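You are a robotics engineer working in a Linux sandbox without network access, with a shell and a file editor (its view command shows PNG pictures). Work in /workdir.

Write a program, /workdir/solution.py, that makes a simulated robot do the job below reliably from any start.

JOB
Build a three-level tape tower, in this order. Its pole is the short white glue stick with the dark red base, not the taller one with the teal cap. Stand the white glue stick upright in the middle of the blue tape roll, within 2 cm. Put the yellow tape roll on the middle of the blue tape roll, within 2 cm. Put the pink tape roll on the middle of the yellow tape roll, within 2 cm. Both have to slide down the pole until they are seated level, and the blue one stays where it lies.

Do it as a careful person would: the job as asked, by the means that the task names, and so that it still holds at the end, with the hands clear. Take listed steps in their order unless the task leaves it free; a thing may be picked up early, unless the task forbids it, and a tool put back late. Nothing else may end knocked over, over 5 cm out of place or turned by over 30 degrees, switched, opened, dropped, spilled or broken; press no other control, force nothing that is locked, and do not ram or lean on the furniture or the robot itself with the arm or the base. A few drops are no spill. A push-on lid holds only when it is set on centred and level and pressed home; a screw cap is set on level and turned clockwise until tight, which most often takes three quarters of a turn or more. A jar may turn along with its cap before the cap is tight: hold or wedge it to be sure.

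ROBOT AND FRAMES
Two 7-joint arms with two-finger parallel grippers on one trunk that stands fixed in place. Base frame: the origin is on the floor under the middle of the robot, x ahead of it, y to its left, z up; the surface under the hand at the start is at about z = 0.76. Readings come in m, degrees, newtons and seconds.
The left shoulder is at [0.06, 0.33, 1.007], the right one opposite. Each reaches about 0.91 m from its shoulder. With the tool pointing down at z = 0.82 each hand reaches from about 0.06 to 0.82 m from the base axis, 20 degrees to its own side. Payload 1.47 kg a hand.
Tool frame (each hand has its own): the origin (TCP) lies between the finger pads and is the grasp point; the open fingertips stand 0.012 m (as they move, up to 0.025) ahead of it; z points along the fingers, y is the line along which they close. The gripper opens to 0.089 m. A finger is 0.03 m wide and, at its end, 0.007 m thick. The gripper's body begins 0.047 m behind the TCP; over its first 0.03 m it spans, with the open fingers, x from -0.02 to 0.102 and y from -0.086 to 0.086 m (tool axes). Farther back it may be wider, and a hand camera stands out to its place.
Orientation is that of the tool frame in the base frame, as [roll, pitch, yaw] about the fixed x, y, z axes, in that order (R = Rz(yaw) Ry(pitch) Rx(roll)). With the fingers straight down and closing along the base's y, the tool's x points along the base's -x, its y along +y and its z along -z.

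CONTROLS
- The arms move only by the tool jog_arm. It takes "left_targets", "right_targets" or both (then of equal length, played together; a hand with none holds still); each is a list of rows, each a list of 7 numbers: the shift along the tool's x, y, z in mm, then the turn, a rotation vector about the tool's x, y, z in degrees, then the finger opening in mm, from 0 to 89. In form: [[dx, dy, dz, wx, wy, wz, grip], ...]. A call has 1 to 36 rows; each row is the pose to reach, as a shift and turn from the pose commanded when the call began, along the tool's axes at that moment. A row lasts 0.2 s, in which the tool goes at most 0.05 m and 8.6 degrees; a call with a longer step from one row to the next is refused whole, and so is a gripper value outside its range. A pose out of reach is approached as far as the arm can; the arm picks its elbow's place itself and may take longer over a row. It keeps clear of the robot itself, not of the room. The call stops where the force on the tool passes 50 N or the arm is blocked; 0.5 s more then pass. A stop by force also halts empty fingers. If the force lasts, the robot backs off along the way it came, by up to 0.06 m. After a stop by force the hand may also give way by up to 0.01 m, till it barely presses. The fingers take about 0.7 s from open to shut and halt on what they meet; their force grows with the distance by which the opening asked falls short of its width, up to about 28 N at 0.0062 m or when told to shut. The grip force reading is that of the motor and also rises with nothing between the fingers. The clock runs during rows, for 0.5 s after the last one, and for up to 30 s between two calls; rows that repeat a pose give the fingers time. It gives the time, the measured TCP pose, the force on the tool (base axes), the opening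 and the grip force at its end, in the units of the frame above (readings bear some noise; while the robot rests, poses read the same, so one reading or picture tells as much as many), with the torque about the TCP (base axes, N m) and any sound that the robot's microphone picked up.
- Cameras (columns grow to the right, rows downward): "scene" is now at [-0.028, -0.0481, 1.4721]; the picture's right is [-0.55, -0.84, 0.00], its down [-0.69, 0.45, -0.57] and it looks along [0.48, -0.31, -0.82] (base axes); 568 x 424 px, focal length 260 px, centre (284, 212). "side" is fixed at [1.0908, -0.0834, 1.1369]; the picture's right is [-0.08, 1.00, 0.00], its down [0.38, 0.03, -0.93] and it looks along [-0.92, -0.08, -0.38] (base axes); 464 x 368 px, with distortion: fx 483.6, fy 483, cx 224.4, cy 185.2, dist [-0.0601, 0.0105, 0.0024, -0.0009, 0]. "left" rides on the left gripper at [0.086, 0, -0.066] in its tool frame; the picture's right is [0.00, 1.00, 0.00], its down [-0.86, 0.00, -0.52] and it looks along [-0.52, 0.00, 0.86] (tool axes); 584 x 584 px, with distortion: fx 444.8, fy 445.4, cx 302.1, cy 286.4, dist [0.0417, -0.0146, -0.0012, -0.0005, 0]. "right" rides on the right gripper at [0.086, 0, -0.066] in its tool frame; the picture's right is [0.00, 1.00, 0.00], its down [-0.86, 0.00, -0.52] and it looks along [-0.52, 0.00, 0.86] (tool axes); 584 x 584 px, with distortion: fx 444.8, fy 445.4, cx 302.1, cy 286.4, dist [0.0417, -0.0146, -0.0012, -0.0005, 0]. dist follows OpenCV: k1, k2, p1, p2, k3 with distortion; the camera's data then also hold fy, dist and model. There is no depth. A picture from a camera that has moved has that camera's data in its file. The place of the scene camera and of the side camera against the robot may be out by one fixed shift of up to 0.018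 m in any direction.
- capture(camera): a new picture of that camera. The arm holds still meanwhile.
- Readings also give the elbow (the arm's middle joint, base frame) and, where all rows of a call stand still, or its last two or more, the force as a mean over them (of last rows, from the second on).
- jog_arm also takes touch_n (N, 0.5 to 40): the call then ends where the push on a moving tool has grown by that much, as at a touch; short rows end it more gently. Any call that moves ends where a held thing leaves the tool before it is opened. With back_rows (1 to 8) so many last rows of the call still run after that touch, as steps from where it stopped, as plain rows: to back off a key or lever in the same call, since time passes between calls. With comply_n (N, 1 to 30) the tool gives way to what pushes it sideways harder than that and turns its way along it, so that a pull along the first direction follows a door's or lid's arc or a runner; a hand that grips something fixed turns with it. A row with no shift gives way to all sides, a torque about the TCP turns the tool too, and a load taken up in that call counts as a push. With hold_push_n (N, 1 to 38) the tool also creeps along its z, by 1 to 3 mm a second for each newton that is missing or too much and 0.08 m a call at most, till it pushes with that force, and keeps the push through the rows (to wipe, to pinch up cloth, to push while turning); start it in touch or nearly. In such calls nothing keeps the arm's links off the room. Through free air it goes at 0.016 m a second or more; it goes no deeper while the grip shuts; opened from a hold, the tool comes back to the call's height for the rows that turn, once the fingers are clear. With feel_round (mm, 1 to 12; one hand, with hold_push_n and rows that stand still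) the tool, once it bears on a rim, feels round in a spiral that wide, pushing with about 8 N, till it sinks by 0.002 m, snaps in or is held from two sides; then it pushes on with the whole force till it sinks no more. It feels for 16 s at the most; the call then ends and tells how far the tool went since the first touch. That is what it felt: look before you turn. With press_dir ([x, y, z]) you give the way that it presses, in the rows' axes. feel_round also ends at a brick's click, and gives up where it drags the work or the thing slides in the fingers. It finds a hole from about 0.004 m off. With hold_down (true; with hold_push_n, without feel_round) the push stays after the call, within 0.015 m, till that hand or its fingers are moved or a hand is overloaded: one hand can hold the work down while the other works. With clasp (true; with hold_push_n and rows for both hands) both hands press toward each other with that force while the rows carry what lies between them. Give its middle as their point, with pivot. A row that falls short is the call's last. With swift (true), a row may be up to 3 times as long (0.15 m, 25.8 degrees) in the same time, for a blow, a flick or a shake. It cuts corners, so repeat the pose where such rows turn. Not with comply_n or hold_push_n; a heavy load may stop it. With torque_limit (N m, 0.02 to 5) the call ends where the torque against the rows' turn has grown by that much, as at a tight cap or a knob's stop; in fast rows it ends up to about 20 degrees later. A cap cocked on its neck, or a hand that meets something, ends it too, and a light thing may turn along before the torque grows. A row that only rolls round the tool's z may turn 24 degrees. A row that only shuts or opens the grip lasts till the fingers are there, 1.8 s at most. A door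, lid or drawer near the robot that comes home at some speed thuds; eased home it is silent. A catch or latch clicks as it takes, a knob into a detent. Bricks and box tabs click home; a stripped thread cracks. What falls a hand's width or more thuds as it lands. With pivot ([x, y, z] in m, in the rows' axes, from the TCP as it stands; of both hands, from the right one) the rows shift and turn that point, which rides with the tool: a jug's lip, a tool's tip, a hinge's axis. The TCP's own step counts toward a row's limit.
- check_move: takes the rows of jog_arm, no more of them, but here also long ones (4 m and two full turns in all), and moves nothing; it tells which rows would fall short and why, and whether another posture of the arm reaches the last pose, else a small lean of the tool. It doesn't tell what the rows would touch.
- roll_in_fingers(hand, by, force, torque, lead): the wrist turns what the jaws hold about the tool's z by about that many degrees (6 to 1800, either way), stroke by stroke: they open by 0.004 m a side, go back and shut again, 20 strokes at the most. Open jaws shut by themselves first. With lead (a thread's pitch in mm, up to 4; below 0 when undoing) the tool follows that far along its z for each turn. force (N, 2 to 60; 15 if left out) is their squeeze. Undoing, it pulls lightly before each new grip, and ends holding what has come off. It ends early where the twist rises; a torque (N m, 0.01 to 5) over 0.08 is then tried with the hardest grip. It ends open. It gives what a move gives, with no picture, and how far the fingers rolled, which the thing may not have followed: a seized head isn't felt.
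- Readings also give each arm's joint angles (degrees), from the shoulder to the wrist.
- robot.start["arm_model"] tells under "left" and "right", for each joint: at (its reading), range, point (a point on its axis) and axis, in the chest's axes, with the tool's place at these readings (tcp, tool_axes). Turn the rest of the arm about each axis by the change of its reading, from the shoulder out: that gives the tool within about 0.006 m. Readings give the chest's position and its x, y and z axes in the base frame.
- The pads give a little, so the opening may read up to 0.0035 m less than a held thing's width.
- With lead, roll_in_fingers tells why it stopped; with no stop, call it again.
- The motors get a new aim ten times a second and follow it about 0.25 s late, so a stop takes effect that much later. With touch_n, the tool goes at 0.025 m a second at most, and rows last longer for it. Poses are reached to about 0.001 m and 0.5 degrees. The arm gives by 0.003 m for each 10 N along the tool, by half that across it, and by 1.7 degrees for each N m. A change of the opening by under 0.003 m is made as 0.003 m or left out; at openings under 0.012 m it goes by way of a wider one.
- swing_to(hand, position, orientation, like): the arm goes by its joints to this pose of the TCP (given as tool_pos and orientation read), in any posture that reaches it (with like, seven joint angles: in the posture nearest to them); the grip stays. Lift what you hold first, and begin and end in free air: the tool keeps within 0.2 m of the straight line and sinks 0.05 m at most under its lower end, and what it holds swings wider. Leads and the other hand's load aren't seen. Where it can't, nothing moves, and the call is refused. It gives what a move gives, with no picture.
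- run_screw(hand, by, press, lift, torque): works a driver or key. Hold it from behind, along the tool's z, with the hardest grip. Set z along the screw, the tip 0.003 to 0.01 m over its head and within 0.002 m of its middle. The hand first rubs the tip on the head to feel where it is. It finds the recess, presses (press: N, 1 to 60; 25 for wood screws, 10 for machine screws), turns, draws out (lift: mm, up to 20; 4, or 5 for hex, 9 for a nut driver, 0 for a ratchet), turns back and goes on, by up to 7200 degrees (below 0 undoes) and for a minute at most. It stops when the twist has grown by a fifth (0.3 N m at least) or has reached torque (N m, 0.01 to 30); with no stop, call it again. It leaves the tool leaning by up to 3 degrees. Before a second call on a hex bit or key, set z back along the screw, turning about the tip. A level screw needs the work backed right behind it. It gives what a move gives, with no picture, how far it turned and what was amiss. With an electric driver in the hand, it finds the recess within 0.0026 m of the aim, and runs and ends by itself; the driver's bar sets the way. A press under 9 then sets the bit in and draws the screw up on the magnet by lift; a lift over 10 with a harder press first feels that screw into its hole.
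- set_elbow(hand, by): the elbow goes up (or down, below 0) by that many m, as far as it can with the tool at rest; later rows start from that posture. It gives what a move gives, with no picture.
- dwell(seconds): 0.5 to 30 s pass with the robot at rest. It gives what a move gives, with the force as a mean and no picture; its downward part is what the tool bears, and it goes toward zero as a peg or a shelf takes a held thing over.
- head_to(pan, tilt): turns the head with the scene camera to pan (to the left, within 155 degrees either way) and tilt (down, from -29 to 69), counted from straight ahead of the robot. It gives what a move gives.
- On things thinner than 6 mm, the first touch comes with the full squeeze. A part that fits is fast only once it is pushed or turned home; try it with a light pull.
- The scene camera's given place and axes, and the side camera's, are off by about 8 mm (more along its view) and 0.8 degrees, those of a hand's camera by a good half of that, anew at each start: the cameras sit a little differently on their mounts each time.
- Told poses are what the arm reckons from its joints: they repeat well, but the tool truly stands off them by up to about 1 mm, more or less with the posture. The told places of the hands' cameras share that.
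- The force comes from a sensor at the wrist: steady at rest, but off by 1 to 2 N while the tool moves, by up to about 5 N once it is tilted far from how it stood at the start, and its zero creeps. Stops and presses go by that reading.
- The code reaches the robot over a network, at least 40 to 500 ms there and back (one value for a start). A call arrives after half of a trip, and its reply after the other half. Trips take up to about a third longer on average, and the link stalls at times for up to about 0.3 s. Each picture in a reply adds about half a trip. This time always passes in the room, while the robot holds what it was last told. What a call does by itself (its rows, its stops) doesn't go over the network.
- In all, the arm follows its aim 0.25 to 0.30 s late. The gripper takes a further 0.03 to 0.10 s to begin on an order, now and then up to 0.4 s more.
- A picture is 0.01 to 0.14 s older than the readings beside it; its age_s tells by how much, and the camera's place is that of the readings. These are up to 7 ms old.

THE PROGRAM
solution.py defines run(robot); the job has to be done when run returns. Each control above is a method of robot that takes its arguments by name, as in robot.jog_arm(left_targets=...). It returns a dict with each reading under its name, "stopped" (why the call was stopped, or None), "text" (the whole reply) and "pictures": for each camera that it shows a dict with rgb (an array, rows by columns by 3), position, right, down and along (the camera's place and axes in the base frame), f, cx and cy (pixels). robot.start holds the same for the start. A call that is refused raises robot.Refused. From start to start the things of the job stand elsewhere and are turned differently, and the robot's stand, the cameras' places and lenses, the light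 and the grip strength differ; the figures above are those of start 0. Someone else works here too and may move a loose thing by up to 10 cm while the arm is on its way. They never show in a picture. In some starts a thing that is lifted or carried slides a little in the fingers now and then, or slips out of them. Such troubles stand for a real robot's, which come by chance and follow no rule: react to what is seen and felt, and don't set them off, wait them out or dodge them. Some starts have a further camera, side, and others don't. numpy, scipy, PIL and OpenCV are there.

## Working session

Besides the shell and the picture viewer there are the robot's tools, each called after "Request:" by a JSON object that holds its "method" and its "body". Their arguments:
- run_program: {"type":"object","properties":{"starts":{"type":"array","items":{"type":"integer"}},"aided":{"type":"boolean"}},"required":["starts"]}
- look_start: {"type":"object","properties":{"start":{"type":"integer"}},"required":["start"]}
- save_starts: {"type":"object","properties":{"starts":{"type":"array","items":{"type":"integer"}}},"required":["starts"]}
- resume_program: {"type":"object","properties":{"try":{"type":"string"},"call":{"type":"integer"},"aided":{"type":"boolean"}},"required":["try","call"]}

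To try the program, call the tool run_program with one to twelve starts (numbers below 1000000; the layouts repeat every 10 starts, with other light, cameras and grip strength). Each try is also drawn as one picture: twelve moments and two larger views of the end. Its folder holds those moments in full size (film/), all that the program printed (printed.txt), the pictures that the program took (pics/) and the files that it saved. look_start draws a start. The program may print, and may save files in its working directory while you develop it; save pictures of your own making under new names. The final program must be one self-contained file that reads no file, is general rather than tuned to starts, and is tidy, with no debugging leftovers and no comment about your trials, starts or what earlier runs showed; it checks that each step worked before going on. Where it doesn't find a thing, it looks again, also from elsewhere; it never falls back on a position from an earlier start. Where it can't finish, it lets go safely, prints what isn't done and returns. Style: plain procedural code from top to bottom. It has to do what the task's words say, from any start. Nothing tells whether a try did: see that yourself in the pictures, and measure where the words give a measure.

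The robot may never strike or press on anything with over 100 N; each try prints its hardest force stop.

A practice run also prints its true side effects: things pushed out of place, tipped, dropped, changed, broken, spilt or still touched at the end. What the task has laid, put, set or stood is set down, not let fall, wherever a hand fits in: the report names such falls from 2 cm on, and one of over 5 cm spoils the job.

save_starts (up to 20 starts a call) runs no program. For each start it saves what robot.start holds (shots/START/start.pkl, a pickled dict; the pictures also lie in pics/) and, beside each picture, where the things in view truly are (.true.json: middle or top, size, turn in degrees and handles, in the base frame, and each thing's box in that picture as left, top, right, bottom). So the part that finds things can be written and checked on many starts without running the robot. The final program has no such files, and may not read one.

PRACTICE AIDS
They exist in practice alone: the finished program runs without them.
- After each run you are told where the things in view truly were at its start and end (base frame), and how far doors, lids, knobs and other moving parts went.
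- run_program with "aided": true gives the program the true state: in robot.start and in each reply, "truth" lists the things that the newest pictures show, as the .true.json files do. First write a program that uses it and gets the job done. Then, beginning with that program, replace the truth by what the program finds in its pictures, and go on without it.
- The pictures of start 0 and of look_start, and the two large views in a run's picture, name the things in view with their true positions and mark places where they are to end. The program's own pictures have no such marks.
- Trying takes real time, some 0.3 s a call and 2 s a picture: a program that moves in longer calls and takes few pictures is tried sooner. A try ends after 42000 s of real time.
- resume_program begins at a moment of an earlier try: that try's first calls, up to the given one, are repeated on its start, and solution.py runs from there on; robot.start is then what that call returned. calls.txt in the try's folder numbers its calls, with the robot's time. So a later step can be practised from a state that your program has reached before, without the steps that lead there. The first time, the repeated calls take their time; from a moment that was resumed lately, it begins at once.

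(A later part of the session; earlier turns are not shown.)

```bash
cd /workdir && python3 -c "
import pickle,json,glob
for i in range(20):
    s=pickle.load(open(f'shots/{i}/start.pkl','rb'))
    print('---',i,s['left_tool_pos'],s['left_orientation'],s['right_tool_pos'],s['right_orientation'],s.get('head pan, tilt'), list(s['pictures']))
    seen={}
    for f in glob.glob(f'shots/{i}/pics/*.true.json'):
        d=json.load(open(f))
        L=d if isinstance(d,list) else d.get('things',d)
        for t in L:
            seen.setdefault(t['name'],t)
    for n,t in sorted(seen.items()):
        print('  ',{k:v for k,v in t.items() if k!='box'})
"
```

```text
--- 0 [0.3904, 0.0271, 1.0632] [180.0, 0.0, -180.0] [0.3877, -0.3043, 1.0636] [179.8, 0.0, 179.9] [-33.0, 55.1] ['scene', 'right', 'left', 'side']
   {'name': 'blue washi tape', 'centre': [0.628, -0.16, 0.767], 'size': [0.045, 0.045, 0.017], 'yaw': -90.0, 'tilt': 0, 'foot_top_z': [0.759, 0.776]}
   {'name': 'coral ink pad', 'centre': [0.712, -0.232, 0.767], 'size': [0.076, 0.076, 0.014], 'yaw': -97.0, 'tilt': 0, 'foot_top_z': [0.76, 0.774]}
   {'name': 'coral ink pad lid', 'centre': [0.712, -0.232, 0.773], 'size': [0.076, 0.076, 0.012], 'yaw': -97.0, 'tilt': 0, 'foot_top_z': [0.767, 0.779]}
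   {'name': 'empty glue stick', 'centre': [0.588, -0.257, 0.797], 'size': [0.019, 0.019, 0.074], 'yaw': 156.0, 'tilt': 0, 'foot_top_z': [0.76, 0.834]}
   {'name': 'green washi tape', 'centre': [0.57, 0.075, 0.767], 'size': [0.045, 0.045, 0.017], 'yaw': -90.0, 'tilt': 0, 'foot_top_z': [0.759, 0.776]}
   {'name': 'pink washi tape', 'centre': [0.436, -0.076, 0.767], 'size': [0.045, 0.045, 0.017], 'yaw': 11.0, 'tilt': 0, 'foot_top_z': [0.759, 0.776]}
   {'name': 'teal ink pad', 'centre': [0.707, -0.331, 0.767], 'size': [0.076, 0.076, 0.014], 'yaw': -85.0, 'tilt': 0, 'foot_top_z': [0.76, 0.774]}
   {'name': 'teal ink pad lid', 'centre': [0.707, -0.331, 0.773], 'size': [0.076, 0.076, 0.012], 'yaw': -85.0, 'tilt': 0, 'foot_top_z': [0.767, 0.779]}
   {'name': 'yellow washi tape', 'centre': [0.519, -0.156, 0.767], 'size': [0.045, 0.045, 0.017], 'yaw': -119.0, 'tilt': 0, 'foot_top_z': [0.759, 0.776]}
--- 1 [0.4371, 0.1519, 0.9887] [-180.0, 0.0, 179.9] [0.4108, -0.2134, 1.0584] [180.0, 0.1, 180.0] [-2.2, 41.3] ['scene', 'right', 'left', 'side']
   {'name': 'blue washi tape', 'centre': [0.617, -0.078, 0.767], 'size': [0.045, 0.045, 0.017], 'yaw': -90.0, 'tilt': 0, 'foot_top_z': [0.759, 0.776]}
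   {'name': 'empty glue stick', 'centre': [0.756, -0.033, 0.797], 'size': [0.019, 0.019, 0.074], 'yaw': -68.0, 'tilt': 0, 'foot_top_z': [0.76, 0.834]}
   {'name': 'green washi tape', 'centre': [0.67, 0.34, 0.767], 'size': [0.045, 0.045, 0.017], 'yaw': -90.0, 'tilt': 0, 'foot_top_z': [0.759, 0.776]}
   {'name': 'pink washi tape', 'centre': [0.518, -0.038, 0.767], 'size': [0.045, 0.045, 0.017], 'yaw': 125.0, 'tilt': 0, 'foot_top_z': [0.759, 0.776]}
   {'name': 'white craft table', 'top': [0.95, 0.3, 0.76], 'size': [1.56, 0.88], 'yaw': -90.0}
   {'name': 'yellow washi tape', 'centre': [0.559, 0.258, 0.767], 'size': [0.045, 0.045, 0.017], 'yaw': -112.0, 'tilt': 0, 'foot_top_z': [0.759, 0.776]}
--- 2 [0.4049, 0.2813, 1.0343] [180.0, 0.1, 179.9] [0.4433, -0.1339, 1.043] [180.0, 0.0, 180.0] [-12.9, 59.4] ['scene', 'right', 'left', 'side']
   {'name': 'blue washi tape', 'centre': [0.491, 0.173, 0.767], 'size': [0.045, 0.045, 0.017], 'yaw': -90.0, 'tilt': 0, 'foot_top_z': [0.759, 0.776]}
   {'name': 'coral ink pad', 'centre': [0.762, -0.282, 0.767], 'size': [0.076, 0.076, 0.014], 'yaw': -97.0, 'tilt': 0, 'foot_top_z': [0.76, 0.774]}
   {'name': 'coral ink pad lid', 'centre': [0.762, -0.282, 0.773], 'size': [0.076, 0.076, 0.012], 'yaw': -97.0, 'tilt': 0, 'foot_top_z': [0.767, 0.779]}
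   {'name': 'empty glue stick', 'centre': [0.575, 0.0, 0.797], 'size': [0.019, 0.019, 0.074], 'yaw': 17.0, 'tilt': 0, 'foot_top_z': [0.76, 0.834]}
   {'name': 'green washi tape', 'centre': [0.62, 0.335, 0.767], 'size': [0.045, 0.045, 0.017], 'yaw': -90.0, 'tilt': 0, 'foot_top_z': [0.759, 0.776]}
   {'name': 'ink blending tool', 'centre': [0.77, -0.2, 0.797], 'size': [0.033, 0.033, 0.074], 'yaw': -90.0, 'tilt': 0, 'foot_top_z': [0.76, 0.834]}
   {'name': 'pink washi tape', 'centre': [0.496, -0.029, 0.767], 'size': [0.045, 0.045, 0.017], 'yaw': -177.0, 'tilt': 0, 'foot_top_z': [0.759, 0.776]}
   {'name': 'white craft table', 'top': [0.9, 0.25, 0.76], 'size': [1.56, 0.88], 'yaw': -90.0}
   {'name': 'yellow washi tape', 'centre': [0.68, 0.194, 0.767], 'size': [0.045, 0.045, 0.017], 'yaw': 91.0, 'tilt': 0, 'foot_top_z': [0.759, 0.776]}
--- 3 [0.5942, 0.2695, 0.9665] [180.0, 0.0, 180.0] [0.4275, -0.1772, 1.035] [179.9, 0.0, 179.8] [-2.2, 60.1] ['scene', 'right', 'left', 'side']
   {'name': 'blue washi tape', 'centre': [0.681, 0.098, 0.767], 'size': [0.045, 0.045, 0.017], 'yaw': -90.0, 'tilt': 0, 'foot_top_z': [0.759, 0.776]}
   {'name': 'empty glue stick', 'centre': [0.722, 0.013, 0.797], 'size': [0.019, 0.019, 0.074], 'yaw': 82.0, 'tilt': 0, 'foot_top_z': [0.76, 0.834]}
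   {'name': 'green washi tape', 'centre': [0.483, 0.22, 0.767], 'size': [0.045, 0.045, 0.017], 'yaw': -90.0, 'tilt': 0, 'foot_top_z': [0.759, 0.776]}
   {'name': 'heart print wing cutout', 'centre': [0.7, 0.531, 0.761], 'corners': [[0.727, 0.557, 0.76], [0.69, 0.557, 0.761], [0.676, 0.52, 0.761], [0.713, 0.497, 0.765]], 'top_z': 0.765, 'own_corners': [[0.685, 0.552, 0.76], [0.676, 0.52, 0.761], [0.713, 0.497, 0.765], [0.727, 0.557, 0.76]], 'lies_open': 1.0}
   {'name': 'jar lid', 'centre': [0.785, 0.423, 0.809], 'size': [0.063, 0.062, 0.013], 'yaw': -78.0, 'tilt': 0, 'foot_top_z': [0.803, 0.816]}
   {'name': 'leaf stencil', 'centre': [0.84, 0.271, 0.761], 'corners': [[0.919, 0.198, 0.762], [0.912, 0.351, 0.762], [0.76, 0.344, 0.761], [0.767, 0.191, 0.762]], 'top_z': 0.762, 'own_corners': [[0.76, 0.344, 0.761], [0.767, 0.191, 0.762], [0.919, 0.198, 0.762], [0.912, 0.351, 0.762]], 'lies_open': 1.0}
   {'name': 'pink washi tape', 'centre': [0.472, -0.087, 0.767], 'size': [0.045, 0.045, 0.017], 'yaw': 173.0, 'tilt': 0, 'foot_top_z': [0.759, 0.776]}
   {'name': 'rainbow binder page', 'centre': [0.855, 0.121, 0.761], 'corners': [[0.96, 0.048, 0.761], [0.96, 0.193, 0.761], [0.75, 0.194, 0.761], [0.75, 0.048, 0.761]], 'top_z': 0.761, 'own_corners': [[0.75, 0.194, 0.761], [0.75, 0.048, 0.761], [0.96, 0.048, 0.761], [0.96, 0.193, 0.761]], 'lies_open': 1.0}
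   {'name': 'seven-leaf sprig cutout', 'centre': [0.709, 0.558, 0.762], 'corners': [[0.736, 0.563, 0.762], [0.682, 0.576, 0.763], [0.687, 0.554, 0.763], [0.727, 0.541, 0.762]], 'top_z': 0.763, 'own_corners': [[0.682, 0.576, 0.763], [0.691, 0.549, 0.762], [0.727, 0.541, 0.762], [0.736, 0.563, 0.762]], 'lies_open': 1.0}
   {'name': 'small lace butterfly', 'centre': [0.715, 0.54, 0.762], 'corners': [[0.736, 0.511, 0.763], [0.741, 0.564, 0.761], [0.691, 0.56, 0.761], [0.691, 0.519, 0.762]], 'top_z': 0.763, 'own_corners': [[0.691, 0.56, 0.761], [0.691, 0.519, 0.762], [0.736, 0.511, 0.763], [0.741, 0.564, 0.761]], 'lies_open': 1.0}
   {'name': 'striped binder page', 'centre': [0.852, 0.266, 0.761], 'corners': [[0.959, 0.196, 0.761], [0.954, 0.344, 0.761], [0.745, 0.336, 0.761], [0.75, 0.189, 0.762]], 'top_z': 0.762, 'own_corners': [[0.745, 0.336, 0.761], [0.75, 0.189, 0.762], [0.959, 0.196, 0.761], [0.954, 0.344, 0.761]], 'lies_open': 1.0}
   {'name': 'tall verse card', 'centre': [0.848, 0.267, 0.761], 'corners': [[0.895, 0.23, 0.761], [0.895, 0.303, 0.761], [0.801, 0.303, 0.761], [0.801, 0.23, 0.761]], 'top_z': 0.761, 'own_corners': [[0.801, 0.303, 0.761], [0.801, 0.23, 0.761], [0.895, 0.23, 0.761], [0.895, 0.303, 0.761]], 'lies_open': 1.0}
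   {'name': 'texture paste jar', 'centre': [0.785, 0.423, 0.786], 'size': [0.06, 0.06, 0.052], 'yaw': -78.0, 'tilt': 0, 'foot_top_z': [0.76, 0.812]}
   {'name': 'white craft table', 'top': [0.85, 0.3, 0.76], 'size': [1.56, 0.88], 'yaw': -90.0}
   {'name': 'word strip', 'centre': [0.807, 0.501, 0.762], 'corners': [[0.855, 0.478, 0.76], [0.764, 0.531, 0.761], [0.76, 0.524, 0.761], [0.851, 0.471, 0.76]], 'top_z': 0.762, 'own_corners': [[0.76, 0.524, 0.761], [0.851, 0.471, 0.76], [0.855, 0.478, 0.76], [0.764, 0.531, 0.761]], 'lies_open': 1.0}
   {'name': 'yellow washi tape', 'centre': [0.659, 0.199, 0.767], 'size': [0.045, 0.045, 0.017], 'yaw': -13.0, 'tilt': 0, 'foot_top_z': [0.759, 0.776]}
--- 4 [0.454, 0.0931, 1.0527] [180.0, 0.0, 180.0] [0.4176, -0.1989, 1.0116] [180.0, 0.0, -180.0] [-22.8, 52.5] ['scene', 'right', 'left', 'side']
   {'name': 'blue washi tape', 'centre': [0.504, -0.127, 0.767], 'size': [0.045, 0.045, 0.017], 'yaw': -90.0, 'tilt': 0, 'foot_top_z': [0.759, 0.776]}
   {'name': 'coral ink pad', 'centre': [0.762, -0.232, 0.767], 'size': [0.076, 0.076, 0.014], 'yaw': -97.0, 'tilt': 0, 'foot_top_z': [0.76, 0.774]}
   {'name': 'coral ink pad lid', 'centre': [0.762, -0.232, 0.773], 'size': [0.076, 0.076, 0.012], 'yaw': -97.0, 'tilt': 0, 'foot_top_z': [0.767, 0.779]}
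   {'name': 'empty glue stick', 'centre': [0.67, -0.096, 0.797], 'size': [0.019, 0.019, 0.074], 'yaw': -57.0, 'tilt': 0, 'foot_top_z': [0.76, 0.834]}
   {'name': 'green washi tape', 'centre': [0.62, 0.174, 0.767], 'size': [0.045, 0.045, 0.017], 'yaw': -90.0, 'tilt': 0, 'foot_top_z': [0.759, 0.776]}
   {'name': 'ink blending tool', 'centre': [0.77, -0.15, 0.797], 'size': [0.033, 0.033, 0.074], 'yaw': -90.0, 'tilt': 0, 'foot_top_z': [0.76, 0.834]}
   {'name': 'pink washi tape', 'centre': [0.462, 0.04, 0.767], 'size': [0.045, 0.045, 0.017], 'yaw': 12.0, 'tilt': 0, 'foot_top_z': [0.759, 0.776]}
   {'name': 'teal ink pad', 'centre': [0.757, -0.331, 0.767], 'size': [0.076, 0.076, 0.014], 'yaw': -85.0, 'tilt': 0, 'foot_top_z': [0.76, 0.774]}
   {'name': 'teal ink pad lid', 'centre': [0.757, -0.331, 0.773], 'size': [0.076, 0.076, 0.012], 'yaw': -85.0, 'tilt': 0, 'foot_top_z': [0.767, 0.779]}
   {'name': 'white craft table', 'top': [0.9, 0.3, 0.76], 'size': [1.56, 0.88], 'yaw': -90.0}
   {'name': 'yellow washi tape', 'centre': [0.536, -0.009, 0.767], 'size': [0.045, 0.045, 0.017], 'yaw': -45.0, 'tilt': 0, 'foot_top_z': [0.759, 0.776]}
--- 5 [0.4656, 0.6491, 1.0114] [180.0, 0.0, -180.0] [0.5662, -0.254, 0.9999] [-180.0, 0.1, -180.0] [-14.3, 46.3] ['scene', 'right', 'left', 'side']
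   {'name': 'amen stamp', 'centre': [0.838, -0.262, 0.771], 'size': [0.045, 0.035, 0.023], 'yaw': -99.0, 'tilt': 0, 'foot_top_z': [0.76, 0.783]}
   {'name': 'black ink pad', 'centre': [0.766, -0.385, 0.767], 'size': [0.076, 0.076, 0.014], 'yaw': -74.0, 'tilt': 0, 'foot_top_z': [0.76, 0.774]}
   {'name': 'black ink pad lid', 'centre': [0.766, -0.385, 0.773], 'size': [0.076, 0.076, 0.012], 'yaw': -74.0, 'tilt': 0, 'foot_top_z': [0.767, 0.779]}
   {'name': 'blue washi tape', 'centre': [0.596, -0.217, 0.767], 'size': [0.045, 0.045, 0.017], 'yaw': -90.0, 'tilt': 0, 'foot_top_z': [0.759, 0.776]}
   {'name': 'coral ink pad', 'centre': [0.762, -0.182, 0.767], 'size': [0.076, 0.076, 0.014], 'yaw': -97.0, 'tilt': 0, 'foot_top_z': [0.76, 0.774]}
   {'name': 'coral ink pad lid', 'centre': [0.762, -0.182, 0.773], 'size': [0.076, 0.076, 0.012], 'yaw': -97.0, 'tilt': 0, 'foot_top_z': [0.767, 0.779]}
   {'name': 'empty glue stick', 'centre': [0.735, 0.228, 0.797], 'size': [0.019, 0.019, 0.074], 'yaw': 143.0, 'tilt': 0, 'foot_top_z': [0.76, 0.834]}
   {'name': 'heart print wing cutout', 'centre': [0.75, 0.581, 0.761], 'corners': [[0.777, 0.607, 0.76], [0.74, 0.607, 0.761], [0.726, 0.57, 0.761], [0.763, 0.547, 0.765]], 'top_z': 0.765, 'own_corners': [[0.735, 0.602, 0.76], [0.726, 0.57, 0.761], [0.763, 0.547, 0.765], [0.777, 0.607, 0.76]], 'lies_open': 1.0}
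   {'name': 'ink blending tool', 'centre': [0.77, -0.1, 0.797], 'size': [0.033, 0.033, 0.074], 'yaw': -90.0, 'tilt': 0, 'foot_top_z': [0.76, 0.834]}
   {'name': 'pink washi tape', 'centre': [0.526, -0.128, 0.767], 'size': [0.045, 0.045, 0.017], 'yaw': -160.0, 'tilt': 0, 'foot_top_z': [0.759, 0.776]}
   {'name': 'seven-leaf sprig cutout', 'centre': [0.759, 0.608, 0.762], 'corners': [[0.786, 0.613, 0.762], [0.732, 0.626, 0.763], [0.737, 0.604, 0.763], [0.777, 0.591, 0.762]], 'top_z': 0.763, 'own_corners': [[0.732, 0.626, 0.763], [0.741, 0.599, 0.762], [0.777, 0.591, 0.762], [0.786, 0.613, 0.762]], 'lies_open': 1.0}
   {'name': 'small lace butterfly', 'centre': [0.765, 0.59, 0.762], 'corners': [[0.786, 0.561, 0.763], [0.791, 0.614, 0.761], [0.741, 0.61, 0.761], [0.741, 0.569, 0.762]], 'top_z': 0.763, 'own_corners': [[0.741, 0.61, 0.761], [0.741, 0.569, 0.762], [0.786, 0.561, 0.763], [0.791, 0.614, 0.761]], 'lies_open': 1.0}
   {'name': 'teal ink pad', 'centre': [0.757, -0.281, 0.767], 'size': [0.076, 0.076, 0.014], 'yaw': -85.0, 'tilt': 0, 'foot_top_z': [0.76, 0.774]}
   {'name': 'teal ink pad lid', 'centre': [0.757, -0.281, 0.773], 'size': [0.076, 0.076, 0.012], 'yaw': -85.0, 'tilt': 0, 'foot_top_z': [0.767, 0.779]}
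   {'name': 'white craft table', 'top': [0.9, 0.35, 0.76], 'size': [1.56, 0.88], 'yaw': -90.0}
   {'name': 'yellow washi tape', 'centre': [0.69, 0.074, 0.767], 'size': [0.045, 0.045, 0.017], 'yaw': 51.0, 'tilt': 0, 'foot_top_z': [0.759, 0.776]}
--- 6 [0.4574, 0.2755, 0.9626] [-180.0, 0.0, -180.0] [0.5287, -0.0959, 1.0136] [-180.0, 0.0, -180.0] [1.5, 51.0] ['scene', 'right', 'left', 'side']
   {'name': 'amen stamp', 'centre': [0.788, -0.262, 0.771], 'size': [0.045, 0.035, 0.023], 'yaw': -99.0, 'tilt': 0, 'foot_top_z': [0.76, 0.783]}
   {'name': 'black ink pad lid', 'centre': [0.716, -0.385, 0.773], 'size': [0.076, 0.076, 0.012], 'yaw': -74.0, 'tilt': 0, 'foot_top_z': [0.767, 0.779]}
   {'name': 'blue washi tape', 'centre': [0.418, 0.124, 0.767], 'size': [0.045, 0.045, 0.017], 'yaw': -90.0, 'tilt': 0, 'foot_top_z': [0.759, 0.776]}
   {'name': 'coral ink pad', 'centre': [0.712, -0.182, 0.767], 'size': [0.076, 0.076, 0.014], 'yaw': -97.0, 'tilt': 0, 'foot_top_z': [0.76, 0.774]}
   {'name': 'coral ink pad lid', 'centre': [0.712, -0.182, 0.773], 'size': [0.076, 0.076, 0.012], 'yaw': -97.0, 'tilt': 0, 'foot_top_z': [0.767, 0.779]}
   {'name': 'empty glue stick', 'centre': [0.683, 0.156, 0.797], 'size': [0.019, 0.019, 0.074], 'yaw': -119.0, 'tilt': 0, 'foot_top_z': [0.76, 0.834]}
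   {'name': 'green washi tape', 'centre': [0.57, 0.223, 0.767], 'size': [0.045, 0.045, 0.017], 'yaw': -90.0, 'tilt': 0, 'foot_top_z': [0.759, 0.776]}
   {'name': 'heart stamp', 'centre': [0.838, -0.222, 0.771], 'size': [0.045, 0.035, 0.023], 'yaw': -76.0, 'tilt': 0, 'foot_top_z': [0.76, 0.783]}
   {'name': 'ink blending tool', 'centre': [0.72, -0.1, 0.797], 'size': [0.033, 0.033, 0.074], 'yaw': -90.0, 'tilt': 0, 'foot_top_z': [0.76, 0.834]}
   {'name': 'jar lid', 'centre': [0.785, 0.473, 0.809], 'size': [0.063, 0.062, 0.013], 'yaw': -78.0, 'tilt': 0, 'foot_top_z': [0.803, 0.816]}
   {'name': 'paste spatula', 'centre': [0.792, -0.022, 0.769], 'size': [0.189, 0.024, 0.019], 'yaw': 6.0, 'tilt': 0, 'foot_top_z': [0.759, 0.778]}
   {'name': 'pink washi tape', 'centre': [0.592, -0.092, 0.767], 'size': [0.045, 0.045, 0.017], 'yaw': 33.0, 'tilt': 0, 'foot_top_z': [0.759, 0.776]}
   {'name': 'teal ink pad', 'centre': [0.707, -0.281, 0.767], 'size': [0.076, 0.076, 0.014], 'yaw': -85.0, 'tilt': 0, 'foot_top_z': [0.76, 0.774]}
   {'name': 'teal ink pad lid', 'centre': [0.707, -0.281, 0.773], 'size': [0.076, 0.076, 0.012], 'yaw': -85.0, 'tilt': 0, 'foot_top_z': [0.767, 0.779]}
   {'name': 'white craft table', 'top': [0.85, 0.35, 0.76], 'size': [1.56, 0.88], 'yaw': -90.0}
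   {'name': 'yellow washi tape', 'centre': [0.614, 0.336, 0.767], 'size': [0.045, 0.045, 0.017], 'yaw': -16.0, 'tilt': 0, 'foot_top_z': [0.759, 0.776]}
--- 7 [0.3841, 0.3821, 1.0631] [180.0, 0.0, 180.0] [0.4629, -0.0069, 1.0559] [-179.9, 0.0, 179.9] [-13.2, 53.1] ['scene', 'right', 'left', 'side']
< truncated lines 92-151 >
...0.0, 180.0] [-20.1, 50.7] ['scene', 'right', 'left', 'side']
   {'name': 'blue washi tape', 'centre': [0.491, 0.173, 0.767], 'size': [0.045, 0.045, 0.017], 'yaw': -90.0, 'tilt': 0, 'foot_top_z': [0.759, 0.776]}
   {'name': 'empty glue stick', 'centre': [0.575, 0.0, 0.797], 'size': [0.019, 0.019, 0.074], 'yaw': 17.0, 'tilt': 0, 'foot_top_z': [0.76, 0.834]}
   {'name': 'green washi tape', 'centre': [0.62, 0.335, 0.767], 'size': [0.045, 0.045, 0.017], 'yaw': -90.0, 'tilt': 0, 'foot_top_z': [0.759, 0.776]}
   {'name': 'pink washi tape', 'centre': [0.496, -0.029, 0.767], 'size': [0.045, 0.045, 0.017], 'yaw': -177.0, 'tilt': 0, 'foot_top_z': [0.759, 0.776]}
   {'name': 'white craft table', 'top': [0.9, 0.25, 0.76], 'size': [1.56, 0.88], 'yaw': -90.0}
   {'name': 'yellow washi tape', 'centre': [0.68, 0.194, 0.767], 'size': [0.045, 0.045, 0.017], 'yaw': 91.0, 'tilt': 0, 'foot_top_z': [0.759, 0.776]}
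--- 13 [0.4019, 0.2294, 1.0612] [180.0, 0.0, -180.0] [0.4465, -0.1206, 1.0178] [-180.0, 0.0, 180.0] [-17.0, 46.4] ['scene', 'right', 'left', 'side']
   {'name': 'blue washi tape', 'centre': [0.681, 0.098, 0.767], 'size': [0.045, 0.045, 0.017], 'yaw': -90.0, 'tilt': 0, 'foot_top_z': [0.759, 0.776]}
   {'name': 'coral ink pad', 'centre': [0.712, -0.232, 0.767], 'size': [0.076, 0.076, 0.014], 'yaw': -97.0, 'tilt': 0, 'foot_top_z': [0.76, 0.774]}
   {'name': 'coral ink pad lid', 'centre': [0.712, -0.232, 0.773], 'size': [0.076, 0.076, 0.012], 'yaw': -97.0, 'tilt': 0, 'foot_top_z': [0.767, 0.779]}
   {'name': 'empty glue stick', 'centre': [0.722, 0.013, 0.797], 'size': [0.019, 0.019, 0.074], 'yaw': 82.0, 'tilt': 0, 'foot_top_z': [0.76, 0.834]}
   {'name': 'green washi tape', 'centre': [0.483, 0.22, 0.767], 'size': [0.045, 0.045, 0.017], 'yaw': -90.0, 'tilt': 0, 'foot_top_z': [0.759, 0.776]}
   {'name': 'ink blending tool', 'centre': [0.72, -0.15, 0.797], 'size': [0.033, 0.033, 0.074], 'yaw': -90.0, 'tilt': 0, 'foot_top_z': [0.76, 0.834]}
   {'name': 'paste spatula', 'centre': [0.791, -0.072, 0.769], 'size': [0.189, 0.024, 0.019], 'yaw': 6.0, 'tilt': 0, 'foot_top_z': [0.759, 0.778]}
   {'name': 'pink washi tape', 'centre': [0.472, -0.087, 0.767], 'size': [0.045, 0.045, 0.017], 'yaw': 173.0, 'tilt': 0, 'foot_top_z': [0.759, 0.776]}
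   {'name': 'teal ink pad', 'centre': [0.707, -0.331, 0.767], 'size': [0.076, 0.076, 0.014], 'yaw': -85.0, 'tilt': 0, 'foot_top_z': [0.76, 0.774]}
   {'name': 'teal ink pad lid', 'centre': [0.707, -0.331, 0.773], 'size': [0.076, 0.076, 0.012], 'yaw': -85.0, 'tilt': 0, 'foot_top_z': [0.767, 0.779]}
   {'name': 'white craft table', 'top': [0.85, 0.3, 0.76], 'size': [1.56, 0.88], 'yaw': -90.0}
   {'name': 'yellow washi tape', 'centre': [0.659, 0.199, 0.767], 'size': [0.045, 0.045, 0.017], 'yaw': -13.0, 'tilt': 0, 'foot_top_z': [0.759, 0.776]}
--- 14 [0.4419, 0.1377, 1.0555] [180.0, 0.0, -180.0] [0.3829, -0.2598, 1.0606] [180.0, 0.1, -180.0] [-27.6, 48.3] ['scene', 'right', 'left', 'side']
   {'name': 'blue washi tape', 'centre': [0.504, -0.127, 0.767], 'size': [0.045, 0.045, 0.017], 'yaw': -90.0, 'tilt': 0, 'foot_top_z': [0.759, 0.776]}
   {'name': 'empty glue stick', 'centre': [0.67, -0.096, 0.797], 'size': [0.019, 0.019, 0.074], 'yaw': -57.0, 'tilt': 0, 'foot_top_z': [0.76, 0.834]}
   {'name': 'green washi tape', 'centre': [0.62, 0.174, 0.767], 'size': [0.045, 0.045, 0.017], 'yaw': -90.0, 'tilt': 0, 'foot_top_z': [0.759, 0.776]}
   {'name': 'pink washi tape', 'centre': [0.462, 0.04, 0.767], 'size': [0.045, 0.045, 0.017], 'yaw': 12.0, 'tilt': 0, 'foot_top_z': [0.759, 0.776]}
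   {'name': 'white craft table', 'top': [0.9, 0.3, 0.76], 'size': [1.56, 0.88], 'yaw': -90.0}
   {'name': 'yellow washi tape', 'centre': [0.536, -0.009, 0.767], 'size': [0.045, 0.045, 0.017], 'yaw': -45.0, 'tilt': 0, 'foot_top_z': [0.759, 0.776]}
--- 15 [0.4661, 0.649, 1.0067] [179.9, 0.1, 179.9] [0.4862, -0.2188, 0.956] [180.0, 0.0, 179.9] [-15.8, 54.6] ['scene', 'right', 'left', 'side']
   {'name': 'amen stamp', 'centre': [0.838, -0.262, 0.771], 'size': [0.045, 0.035, 0.023], 'yaw': -99.0, 'tilt': 0, 'foot_top_z': [0.76, 0.783]}
   {'name': 'black ink pad', 'centre': [0.766, -0.385, 0.767], 'size': [0.076, 0.076, 0.014], 'yaw': -74.0, 'tilt': 0, 'foot_top_z': [0.76, 0.774]}
   {'name': 'black ink pad lid', 'centre': [0.766, -0.385, 0.773], 'size': [0.076, 0.076, 0.012], 'yaw': -74.0, 'tilt': 0, 'foot_top_z': [0.767, 0.779]}
   {'name': 'blue washi tape', 'centre': [0.596, -0.217, 0.767], 'size': [0.045, 0.045, 0.017], 'yaw': -90.0, 'tilt': 0, 'foot_top_z': [0.759, 0.776]}
   {'name': 'coral ink pad', 'centre': [0.762, -0.182, 0.767], 'size': [0.076, 0.076, 0.014], 'yaw': -97.0, 'tilt': 0, 'foot_top_z': [0.76, 0.774]}
   {'name': 'coral ink pad lid', 'centre': [0.762, -0.182, 0.773], 'size': [0.076, 0.076, 0.012], 'yaw': -97.0, 'tilt': 0, 'foot_top_z': [0.767, 0.779]}
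   {'name': 'empty glue stick', 'centre': [0.735, 0.228, 0.797], 'size': [0.019, 0.019, 0.074], 'yaw': 143.0, 'tilt': 0, 'foot_top_z': [0.76, 0.834]}
   {'name': 'heart print wing cutout', 'centre': [0.75, 0.581, 0.761], 'corners': [[0.777, 0.607, 0.76], [0.74, 0.607, 0.761], [0.726, 0.57, 0.761], [0.763, 0.547, 0.765]], 'top_z': 0.765, 'own_corners': [[0.735, 0.602, 0.76], [0.726, 0.57, 0.761], [0.763, 0.547, 0.765], [0.777, 0.607, 0.76]], 'lies_open': 1.0}
   {'name': 'ink blending tool', 'centre': [0.77, -0.1, 0.797], 'size': [0.033, 0.033, 0.074], 'yaw': -90.0, 'tilt': 0, 'foot_top_z': [0.76, 0.834]}
   {'name': 'pink washi tape', 'centre': [0.526, -0.128, 0.767], 'size': [0.045, 0.045, 0.017], 'yaw': -160.0, 'tilt': 0, 'foot_top_z': [0.759, 0.776]}
   {'name': 'seven-leaf sprig cutout', 'centre': [0.759, 0.608, 0.762], 'corners': [[0.786, 0.613, 0.762], [0.732, 0.626, 0.763], [0.737, 0.604, 0.763], [0.777, 0.591, 0.762]], 'top_z': 0.763, 'own_corners': [[0.732, 0.626, 0.763], [0.741, 0.599, 0.762], [0.777, 0.591, 0.762], [0.786, 0.613, 0.762]], 'lies_open': 1.0}
   {'name': 'small lace butterfly', 'centre': [0.765, 0.59, 0.762], 'corners': [[0.786, 0.561, 0.763], [0.791, 0.614, 0.761], [0.741, 0.61, 0.761], [0.741, 0.569, 0.762]], 'top_z': 0.763, 'own_corners': [[0.741, 0.61, 0.761], [0.741, 0.569, 0.762], [0.786, 0.561, 0.763], [0.791, 0.614, 0.761]], 'lies_open': 1.0}
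   {'name': 'teal ink pad', 'centre': [0.757, -0.281, 0.767], 'size': [0.076, 0.076, 0.014], 'yaw': -85.0, 'tilt': 0, 'foot_top_z': [0.76, 0.774]}
   {'name': 'teal ink pad lid', 'centre': [0.757, -0.281, 0.773], 'size': [0.076, 0.076, 0.012], 'yaw': -85.0, 'tilt': 0, 'foot_top_z': [0.767, 0.779]}
   {'name': 'white craft table', 'top': [0.9, 0.35, 0.76], 'size': [1.56, 0.88], 'yaw': -90.0}
   {'name': 'yellow washi tape', 'centre': [0.69, 0.074, 0.767], 'size': [0.045, 0.045, 0.017], 'yaw': 51.0, 'tilt': 0, 'foot_top_z': [0.759, 0.776]}
--- 16 [0.3936, 0.3052, 1.0506] [180.0, 0.0, -180.0] [0.4543, -0.0882, 0.9803] [180.0, 0.1, -180.0] [-12.7, 58.8] ['scene', 'right', 'left', 'side']
   {'name': 'amen stamp', 'centre': [0.788, -0.262, 0.771], 'size': [0.045, 0.035, 0.023], 'yaw': -99.0, 'tilt': 0, 'foot_top_z': [0.76, 0.783]}
   {'name': 'black ink pad', 'centre': [0.716, -0.385, 0.767], 'size': [0.076, 0.076, 0.014], 'yaw': -74.0, 'tilt': 0, 'foot_top_z': [0.76, 0.774]}
   {'name': 'black ink pad lid', 'centre': [0.716, -0.385, 0.773], 'size': [0.076, 0.076, 0.012], 'yaw': -74.0, 'tilt': 0, 'foot_top_z': [0.767, 0.779]}
   {'name': 'blue washi tape', 'centre': [0.418, 0.124, 0.767], 'size': [0.045, 0.045, 0.017], 'yaw': -90.0, 'tilt': 0, 'foot_top_z': [0.759, 0.776]}
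   {'name': 'coral ink pad', 'centre': [0.712, -0.182, 0.767], 'size': [0.076, 0.076, 0.014], 'yaw': -97.0, 'tilt': 0, 'foot_top_z': [0.76, 0.774]}
   {'name': 'coral ink pad lid', 'centre': [0.712, -0.182, 0.773], 'size': [0.076, 0.076, 0.012], 'yaw': -97.0, 'tilt': 0, 'foot_top_z': [0.767, 0.779]}
   {'name': 'empty glue stick', 'centre': [0.683, 0.156, 0.797], 'size': [0.019, 0.019, 0.074], 'yaw': -119.0, 'tilt': 0, 'foot_top_z': [0.76, 0.834]}
   {'name': 'green washi tape', 'centre': [0.57, 0.223, 0.767], 'size': [0.045, 0.045, 0.017], 'yaw': -90.0, 'tilt': 0, 'foot_top_z': [0.759, 0.776]}
   {'name': 'ink blending tool', 'centre': [0.72, -0.1, 0.797], 'size': [0.033, 0.033, 0.074], 'yaw': -90.0, 'tilt': 0, 'foot_top_z': [0.76, 0.834]}
   {'name': 'paste spatula', 'centre': [0.792, -0.022, 0.769], 'size': [0.189, 0.024, 0.019], 'yaw': 6.0, 'tilt': 0, 'foot_top_z': [0.759, 0.778]}
   {'name': 'pink washi tape', 'centre': [0.592, -0.092, 0.767], 'size': [0.045, 0.045, 0.017], 'yaw': 33.0, 'tilt': 0, 'foot_top_z': [0.759, 0.776]}
   {'name': 'teal ink pad', 'centre': [0.707, -0.281, 0.767], 'size': [0.076, 0.076, 0.014], 'yaw': -85.0, 'tilt': 0, 'foot_top_z': [0.76, 0.774]}
   {'name': 'teal ink pad lid', 'centre': [0.707, -0.281, 0.773], 'size': [0.076, 0.076, 0.012], 'yaw': -85.0, 'tilt': 0, 'foot_top_z': [0.767, 0.779]}
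   {'name': 'white craft table', 'top': [0.85, 0.35, 0.76], 'size': [1.56, 0.88], 'yaw': -90.0}
   {'name': 'yellow washi tape', 'centre': [0.614, 0.336, 0.767], 'size': [0.045, 0.045, 0.017], 'yaw': -16.0, 'tilt': 0, 'foot_top_z': [0.759, 0.776]}
--- 17 [0.4109, 0.3409, 1.0508] [-179.9, 0.1, 180.0] [0.4557, -0.0799, 1.0183] [-180.0, 0.0, -180.0] [-6.8, 48.3] ['scene', 'right', 'left', 'side']
   {'name': 'blue washi tape', 'centre': [0.502, 0.169, 0.767], 'size': [0.045, 0.045, 0.017], 'yaw': -90.0, 'tilt': 0, 'foot_top_z': [0.759, 0.776]}
   {'name': 'coral ink pad', 'centre': [0.712, -0.182, 0.767], 'size': [0.076, 0.076, 0.014], 'yaw': -97.0, 'tilt': 0, 'foot_top_z': [0.76, 0.774]}
   {'name': 'coral ink pad lid', 'centre': [0.712, -0.182, 0.773], 'size': [0.076, 0.076, 0.012], 'yaw': -97.0, 'tilt': 0, 'foot_top_z': [0.767, 0.779]}
   {'name': 'empty glue stick', 'centre': [0.615, 0.185, 0.797], 'size': [0.019, 0.019, 0.074], 'yaw': 132.0, 'tilt': 0, 'foot_top_z': [0.76, 0.834]}
   {'name': 'green washi tape', 'centre': [0.538, 0.27, 0.767], 'size': [0.045, 0.045, 0.017], 'yaw': -90.0, 'tilt': 0, 'foot_top_z': [0.759, 0.776]}
   {'name': 'ink blending tool', 'centre': [0.72, -0.1, 0.797], 'size': [0.033, 0.033, 0.074], 'yaw': -90.0, 'tilt': 0, 'foot_top_z': [0.76, 0.834]}
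   {'name': 'paste spatula', 'centre': [0.792, -0.022, 0.769], 'size': [0.189, 0.024, 0.019], 'yaw': 6.0, 'tilt': 0, 'foot_top_z': [0.759, 0.778]}
   {'name': 'pink washi tape', 'centre': [0.432, -0.014, 0.767], 'size': [0.045, 0.045, 0.017], 'yaw': -131.0, 'tilt': 0, 'foot_top_z': [0.759, 0.776]}
   {'name': 'teal ink pad', 'centre': [0.707, -0.281, 0.767], 'size': [0.076, 0.076, 0.014], 'yaw': -85.0, 'tilt': 0, 'foot_top_z': [0.76, 0.774]}
   {'name': 'teal ink pad lid', 'centre': [0.707, -0.281, 0.773], 'size': [0.076, 0.076, 0.012], 'yaw': -85.0, 'tilt': 0, 'foot_top_z': [0.767, 0.779]}
   {'name': 'white craft table', 'top': [0.85, 0.35, 0.76], 'size': [1.56, 0.88], 'yaw': -90.0}
   {'name': 'yellow washi tape', 'centre': [0.459, 0.317, 0.767], 'size': [0.045, 0.045, 0.017], 'yaw': 169.0, 'tilt': 0, 'foot_top_z': [0.759, 0.776]}
--- 18 [0.4695, 0.2548, 0.9531] [-180.0, 0.0, 180.0] [0.5301, -0.2602, 1.0048] [180.0, 0.0, 179.9] [-21.6, 61.3] ['scene', 'right', 'left', 'side']
   {'name': 'amen stamp', 'centre': [0.838, -0.312, 0.771], 'size': [0.045, 0.035, 0.023], 'yaw': -99.0, 'tilt': 0, 'foot_top_z': [0.76, 0.783]}
   {'name': 'black ink pad', 'centre': [0.766, -0.435, 0.767], 'size': [0.076, 0.076, 0.014], 'yaw': -74.0, 'tilt': 0, 'foot_top_z': [0.76, 0.774]}
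   {'name': 'black ink pad lid', 'centre': [0.766, -0.435, 0.773], 'size': [0.076, 0.076, 0.012], 'yaw': -74.0, 'tilt': 0, 'foot_top_z': [0.767, 0.779]}
   {'name': 'blue washi tape', 'centre': [0.712, 0.008, 0.767], 'size': [0.045, 0.045, 0.017], 'yaw': -90.0, 'tilt': 0, 'foot_top_z': [0.759, 0.776]}
   {'name': 'coral ink pad', 'centre': [0.762, -0.232, 0.767], 'size': [0.076, 0.076, 0.014], 'yaw': -97.0, 'tilt': 0, 'foot_top_z': [0.76, 0.774]}
   {'name': 'coral ink pad lid', 'centre': [0.762, -0.232, 0.773], 'size': [0.076, 0.076, 0.012], 'yaw': -97.0, 'tilt': 0, 'foot_top_z': [0.767, 0.779]}
   {'name': 'empty glue stick', 'centre': [0.646, -0.218, 0.797], 'size': [0.019, 0.019, 0.074], 'yaw': -131.0, 'tilt': 0, 'foot_top_z': [0.76, 0.834]}
   {'name': 'green washi tape', 'centre': [0.62, 0.152, 0.767], 'size': [0.045, 0.045, 0.017], 'yaw': -90.0, 'tilt': 0, 'foot_top_z': [0.759, 0.776]}
   {'name': 'ink blending tool', 'centre': [0.77, -0.15, 0.797], 'size': [0.033, 0.033, 0.074], 'yaw': -90.0, 'tilt': 0, 'foot_top_z': [0.76, 0.834]}
   {'name': 'jar lid', 'centre': [0.835, 0.423, 0.809], 'size': [0.063, 0.062, 0.013], 'yaw': -78.0, 'tilt': 0, 'foot_top_z': [0.803, 0.816]}
   {'name': 'paste spatula', 'centre': [0.841, -0.072, 0.769], 'size': [0.189, 0.024, 0.019], 'yaw': 6.0, 'tilt': 0, 'foot_top_z': [0.759, 0.778]}
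   {'name': 'pink washi tape', 'centre': [0.493, 0.038, 0.767], 'size': [0.045, 0.045, 0.017], 'yaw': -26.0, 'tilt': 0, 'foot_top_z': [0.759, 0.776]}
   {'name': 'teal ink pad', 'centre': [0.757, -0.331, 0.767], 'size': [0.076, 0.076, 0.014], 'yaw': -85.0, 'tilt': 0, 'foot_top_z': [0.76, 0.774]}
   {'name': 'teal ink pad lid', 'centre': [0.757, -0.331, 0.773], 'size': [0.076, 0.076, 0.012], 'yaw': -85.0, 'tilt': 0, 'foot_top_z': [0.767, 0.779]}
   {'name': 'white craft table', 'top': [0.9, 0.3, 0.76], 'size': [1.56, 0.88], 'yaw': -90.0}
   {'name': 'yellow washi tape', 'centre': [0.472, 0.18, 0.767], 'size': [0.045, 0.045, 0.017], 'yaw': 149.0, 'tilt': 0, 'foot_top_z': [0.759, 0.776]}
--- 19 [0.4742, 0.2459, 0.9842] [179.9, 0.1, -179.9] [0.4453, -0.1257, 0.9836] [-180.0, 0.0, 180.0] [-10.9, 44.0] ['scene', 'right', 'left', 'side']
   {'name': 'blue washi tape', 'centre': [0.712, 0.007, 0.767], 'size': [0.045, 0.045, 0.017], 'yaw': -90.0, 'tilt': 0, 'foot_top_z': [0.759, 0.776]}
   {'name': 'coral ink pad', 'centre': [0.812, -0.232, 0.767], 'size': [0.076, 0.076, 0.014], 'yaw': -97.0, 'tilt': 0, 'foot_top_z': [0.76, 0.774]}
   {'name': 'coral ink pad lid', 'centre': [0.812, -0.232, 0.773], 'size': [0.076, 0.076, 0.012], 'yaw': -97.0, 'tilt': 0, 'foot_top_z': [0.767, 0.779]}
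   {'name': 'empty glue stick', 'centre': [0.782, 0.144, 0.797], 'size': [0.019, 0.019, 0.074], 'yaw': 174.0, 'tilt': 0, 'foot_top_z': [0.76, 0.834]}
   {'name': 'green washi tape', 'centre': [0.67, 0.286, 0.767], 'size': [0.045, 0.045, 0.017], 'yaw': -90.0, 'tilt': 0, 'foot_top_z': [0.759, 0.776]}
   {'name': 'ink blending tool', 'centre': [0.82, -0.15, 0.797], 'size': [0.033, 0.033, 0.074], 'yaw': -90.0, 'tilt': 0, 'foot_top_z': [0.76, 0.834]}
   {'name': 'pink washi tape', 'centre': [0.631, -0.175, 0.767], 'size': [0.045, 0.045, 0.017], 'yaw': -129.0, 'tilt': 0, 'foot_top_z': [0.759, 0.776]}
   {'name': 'white craft table', 'top': [0.95, 0.3, 0.76], 'size': [1.56, 0.88], 'yaw': -90.0}
   {'name': 'yellow washi tape', 'centre': [0.555, 0.347, 0.767], 'size': [0.045, 0.045, 0.017], 'yaw': -49.0, 'tilt': 0, 'foot_top_z': [0.759, 0.776]}
```

```bash
cd /workdir && mkdir -p dev view && cat > dev/common.py <<'E'
import pickle,json,glob,numpy as np
def start(i): return pickle.load(open(f'/workdir/shots/{i}/start.pkl','rb'))
def truth(i):
    seen={}
    for j in range(i%10,200,10):
        for f in glob.glob(f'/workdir/shots/{j}/pics/*.true.json'):
            for t in json.load(open(f))['things']: seen.setdefault(t['name'],t)
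    return seen
E
cd dev && python3 -c "
from common import *
for i in range(10):
    T=truth(i)
    print(i,[ (n.split()[0],T[n]['centre'][:2]) for n in ['empty glue stick','blue washi tape','yellow washi tape','pink washi tape','green washi tape'] if n in T], T.get('white craft table',{}).get('top'))
names=set()
for i in range(10): names|=set(truth(i))
print(names)
import cv2
for k in range(0,10,5):
    rows=[]
    for i in range(k,k+5):
        s=start(i)
        ims=[]
        for c in ['left','right','scene']:
            im=s['pictures'][c]['rgb']
            ims.append(cv2.resize(im,(int(im.shape[1]*400/im.shape[0]),400),interpolation=cv2.INTER_AREA))
        r=np.hstack(ims); 
        r=np.pad(r,((0,0),(0,max(0,1400-r.shape[1])),(0,0)))[:,:1400]
        rows.append(r)
    cv2.imwrite(f'../view/all{k}.png',np.vstack(rows)[...,::-1])
for i in range(20):
    s=start(i)
    print(i,{c:(p['rgb'].shape[:2],p['f']) for c,p in s['pictures'].items()}, s['left_opening'])
"

```

```text
0 [('empty', [0.588, -0.257]), ('blue', [0.628, -0.16]), ('yellow', [0.519, -0.156]), ('pink', [0.436, -0.076]), ('green', [0.57, 0.075])] [0.85, 0.3, 0.76]
1 [('empty', [0.756, -0.033]), ('blue', [0.617, -0.078]), ('yellow', [0.559, 0.258]), ('pink', [0.518, -0.038]), ('green', [0.67, 0.34])] [0.95, 0.3, 0.76]
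2 [('empty', [0.575, 0.0]), ('blue', [0.491, 0.173]), ('yellow', [0.68, 0.194]), ('pink', [0.496, -0.029]), ('green', [0.62, 0.335])] [0.9, 0.25, 0.76]
3 [('empty', [0.722, 0.013]), ('blue', [0.681, 0.098]), ('yellow', [0.659, 0.199]), ('pink', [0.472, -0.087]), ('green', [0.483, 0.22])] [0.85, 0.3, 0.76]
4 [('empty', [0.67, -0.096]), ('blue', [0.504, -0.127]), ('yellow', [0.536, -0.009]), ('pink', [0.462, 0.04]), ('green', [0.62, 0.174])] [0.9, 0.3, 0.76]
5 [('empty', [0.735, 0.228]), ('blue', [0.596, -0.217]), ('yellow', [0.69, 0.074]), ('pink', [0.526, -0.128])] [0.9, 0.35, 0.76]
6 [('empty', [0.683, 0.156]), ('blue', [0.418, 0.124]), ('yellow', [0.614, 0.336]), ('pink', [0.592, -0.092]), ('green', [0.57, 0.223])] [0.85, 0.35, 0.76]
7 [('empty', [0.615, 0.185]), ('blue', [0.502, 0.169]), ('yellow', [0.459, 0.317]), ('pink', [0.432, -0.014]), ('green', [0.538, 0.27])] [0.85, 0.35, 0.76]
8 [('empty', [0.646, -0.218]), ('blue', [0.712, 0.008]), ('yellow', [0.472, 0.18]), ('pink', [0.493, 0.038]), ('green', [0.62, 0.152])] [0.9, 0.3, 0.76]
9 [('empty', [0.782, 0.144]), ('blue', [0.712, 0.007]), ('yellow', [0.555, 0.347]), ('pink', [0.631, -0.175]), ('green', [0.67, 0.286])] [0.95, 0.3, 0.76]
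{'blue washi tape', 'teal ink pad', 'paste spatula', 'coral ink pad', 'heart print wing cutout', 'yellow washi tape', 'small lace butterfly', 'black ink pad lid', 'heart stamp', 'leaf stencil', 'white craft table', 'striped binder page', 'ink blending tool', 'jar lid', 'texture paste jar', 'tall verse card', 'rainbow binder page', 'seven-leaf sprig cutout', 'green washi tape', 'empty glue stick', 'teal ink pad lid', 'black ink pad', 'pink washi tape', 'amen stamp', 'word strip', 'coral ink pad lid'}
0 {'scene': ((424, 568), 259.8), 'right': ((584, 584), 444.8), 'left': ((584, 584), 444.8), 'side': ((368, 464), 483.6)} 0.0889
1 {'scene': ((424, 568), 262.7), 'right': ((584, 584), 444.8), 'left': ((584, 584), 444.8), 'side': ((368, 464), 483.6)} 0.0889
2 {'scene': ((424, 568), 216.8), 'right': ((584, 584), 444.8), 'left': ((584, 584), 444.8), 'side': ((368, 464), 483.6)} 0.0889
3 {'scene': ((424, 568), 242.6), 'right': ((584, 584), 444.8), 'left': ((584, 584), 444.8), 'side': ((368, 464), 483.6)} 0.0888
4 {'scene': ((424, 568), 249.6), 'right': ((584, 584), 444.8), 'left': ((584, 584), 444.8), 'side': ((368, 464), 483.6)} 0.0888
5 {'scene': ((424, 568), 256.0), 'right': ((584, 584), 444.8), 'left': ((584, 584), 444.8), 'side': ((368, 464), 441.8)} 0.089
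6 {'scene': ((424, 568), 229.2), 'right': ((584, 584), 444.8), 'left': ((584, 584), 444.8), 'side': ((368, 464), 482.5)} 0.0889
7 {'scene': ((424, 568), 270.8), 'right': ((584, 584), 444.8), 'left': ((584, 584), 444.8), 'side': ((368, 464), 483.6)} 0.0889
8 {'scene': ((424, 568), 234.6), 'right': ((584, 584), 444.8), 'left': ((584, 584), 444.8), 'side': ((368, 464), 477.0)} 0.0889
9 {'scene': ((424, 568), 252.8), 'right': ((584, 584), 444.8), 'left': ((584, 584), 444.8), 'side': ((368, 464), 447.7)} 0.0887
10 {'scene': ((424, 568), 214.0), 'right': ((584, 584), 444.8), 'left': ((584, 584), 444.8), 'side': ((368, 464), 483.6)} 0.0888
11 {'scene': ((424, 568), 294.3), 'right': ((584, 584), 444.8), 'left': ((584, 584), 444.8), 'side': ((368, 464), 483.6)} 0.0888
12 {'scene': ((424, 568), 291.9), 'right': ((584, 584), 444.8), 'left': ((584, 584), 444.8), 'side': ((368, 464), 478.1)} 0.0888
13 {'scene': ((424, 568), 254.6), 'right': ((584, 584), 444.8), 'left': ((584, 584), 444.8), 'side': ((368, 464), 483.6)} 0.0888
14 {'scene': ((424, 568), 246.6), 'right': ((584, 584), 444.8), 'left': ((584, 584), 444.8), 'side': ((368, 464), 483.6)} 0.0889
15 {'scene': ((424, 568), 255.7), 'right': ((584, 584), 444.8), 'left': ((584, 584), 444.8), 'side': ((368, 464), 458.1)} 0.0888
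16 {'scene': ((424, 568), 237.2), 'right': ((584, 584), 444.8), 'left': ((584, 584), 444.8), 'side': ((368, 464), 462.9)} 0.0888
17 {'scene': ((424, 568), 279.9), 'right': ((584, 584), 444.8), 'left': ((584, 584), 444.8), 'side': ((368, 464), 483.6)} 0.0887
18 {'scene': ((424, 568), 227.0), 'right': ((584, 584), 444.8), 'left': ((584, 584), 444.8), 'side': ((368, 464), 483.6)} 0.0888
19 {'scene': ((424, 568), 267.7), 'right': ((584, 584), 444.8), 'left': ((584, 584), 444.8), 'side': ((368, 464), 483.6)} 0.0888
```

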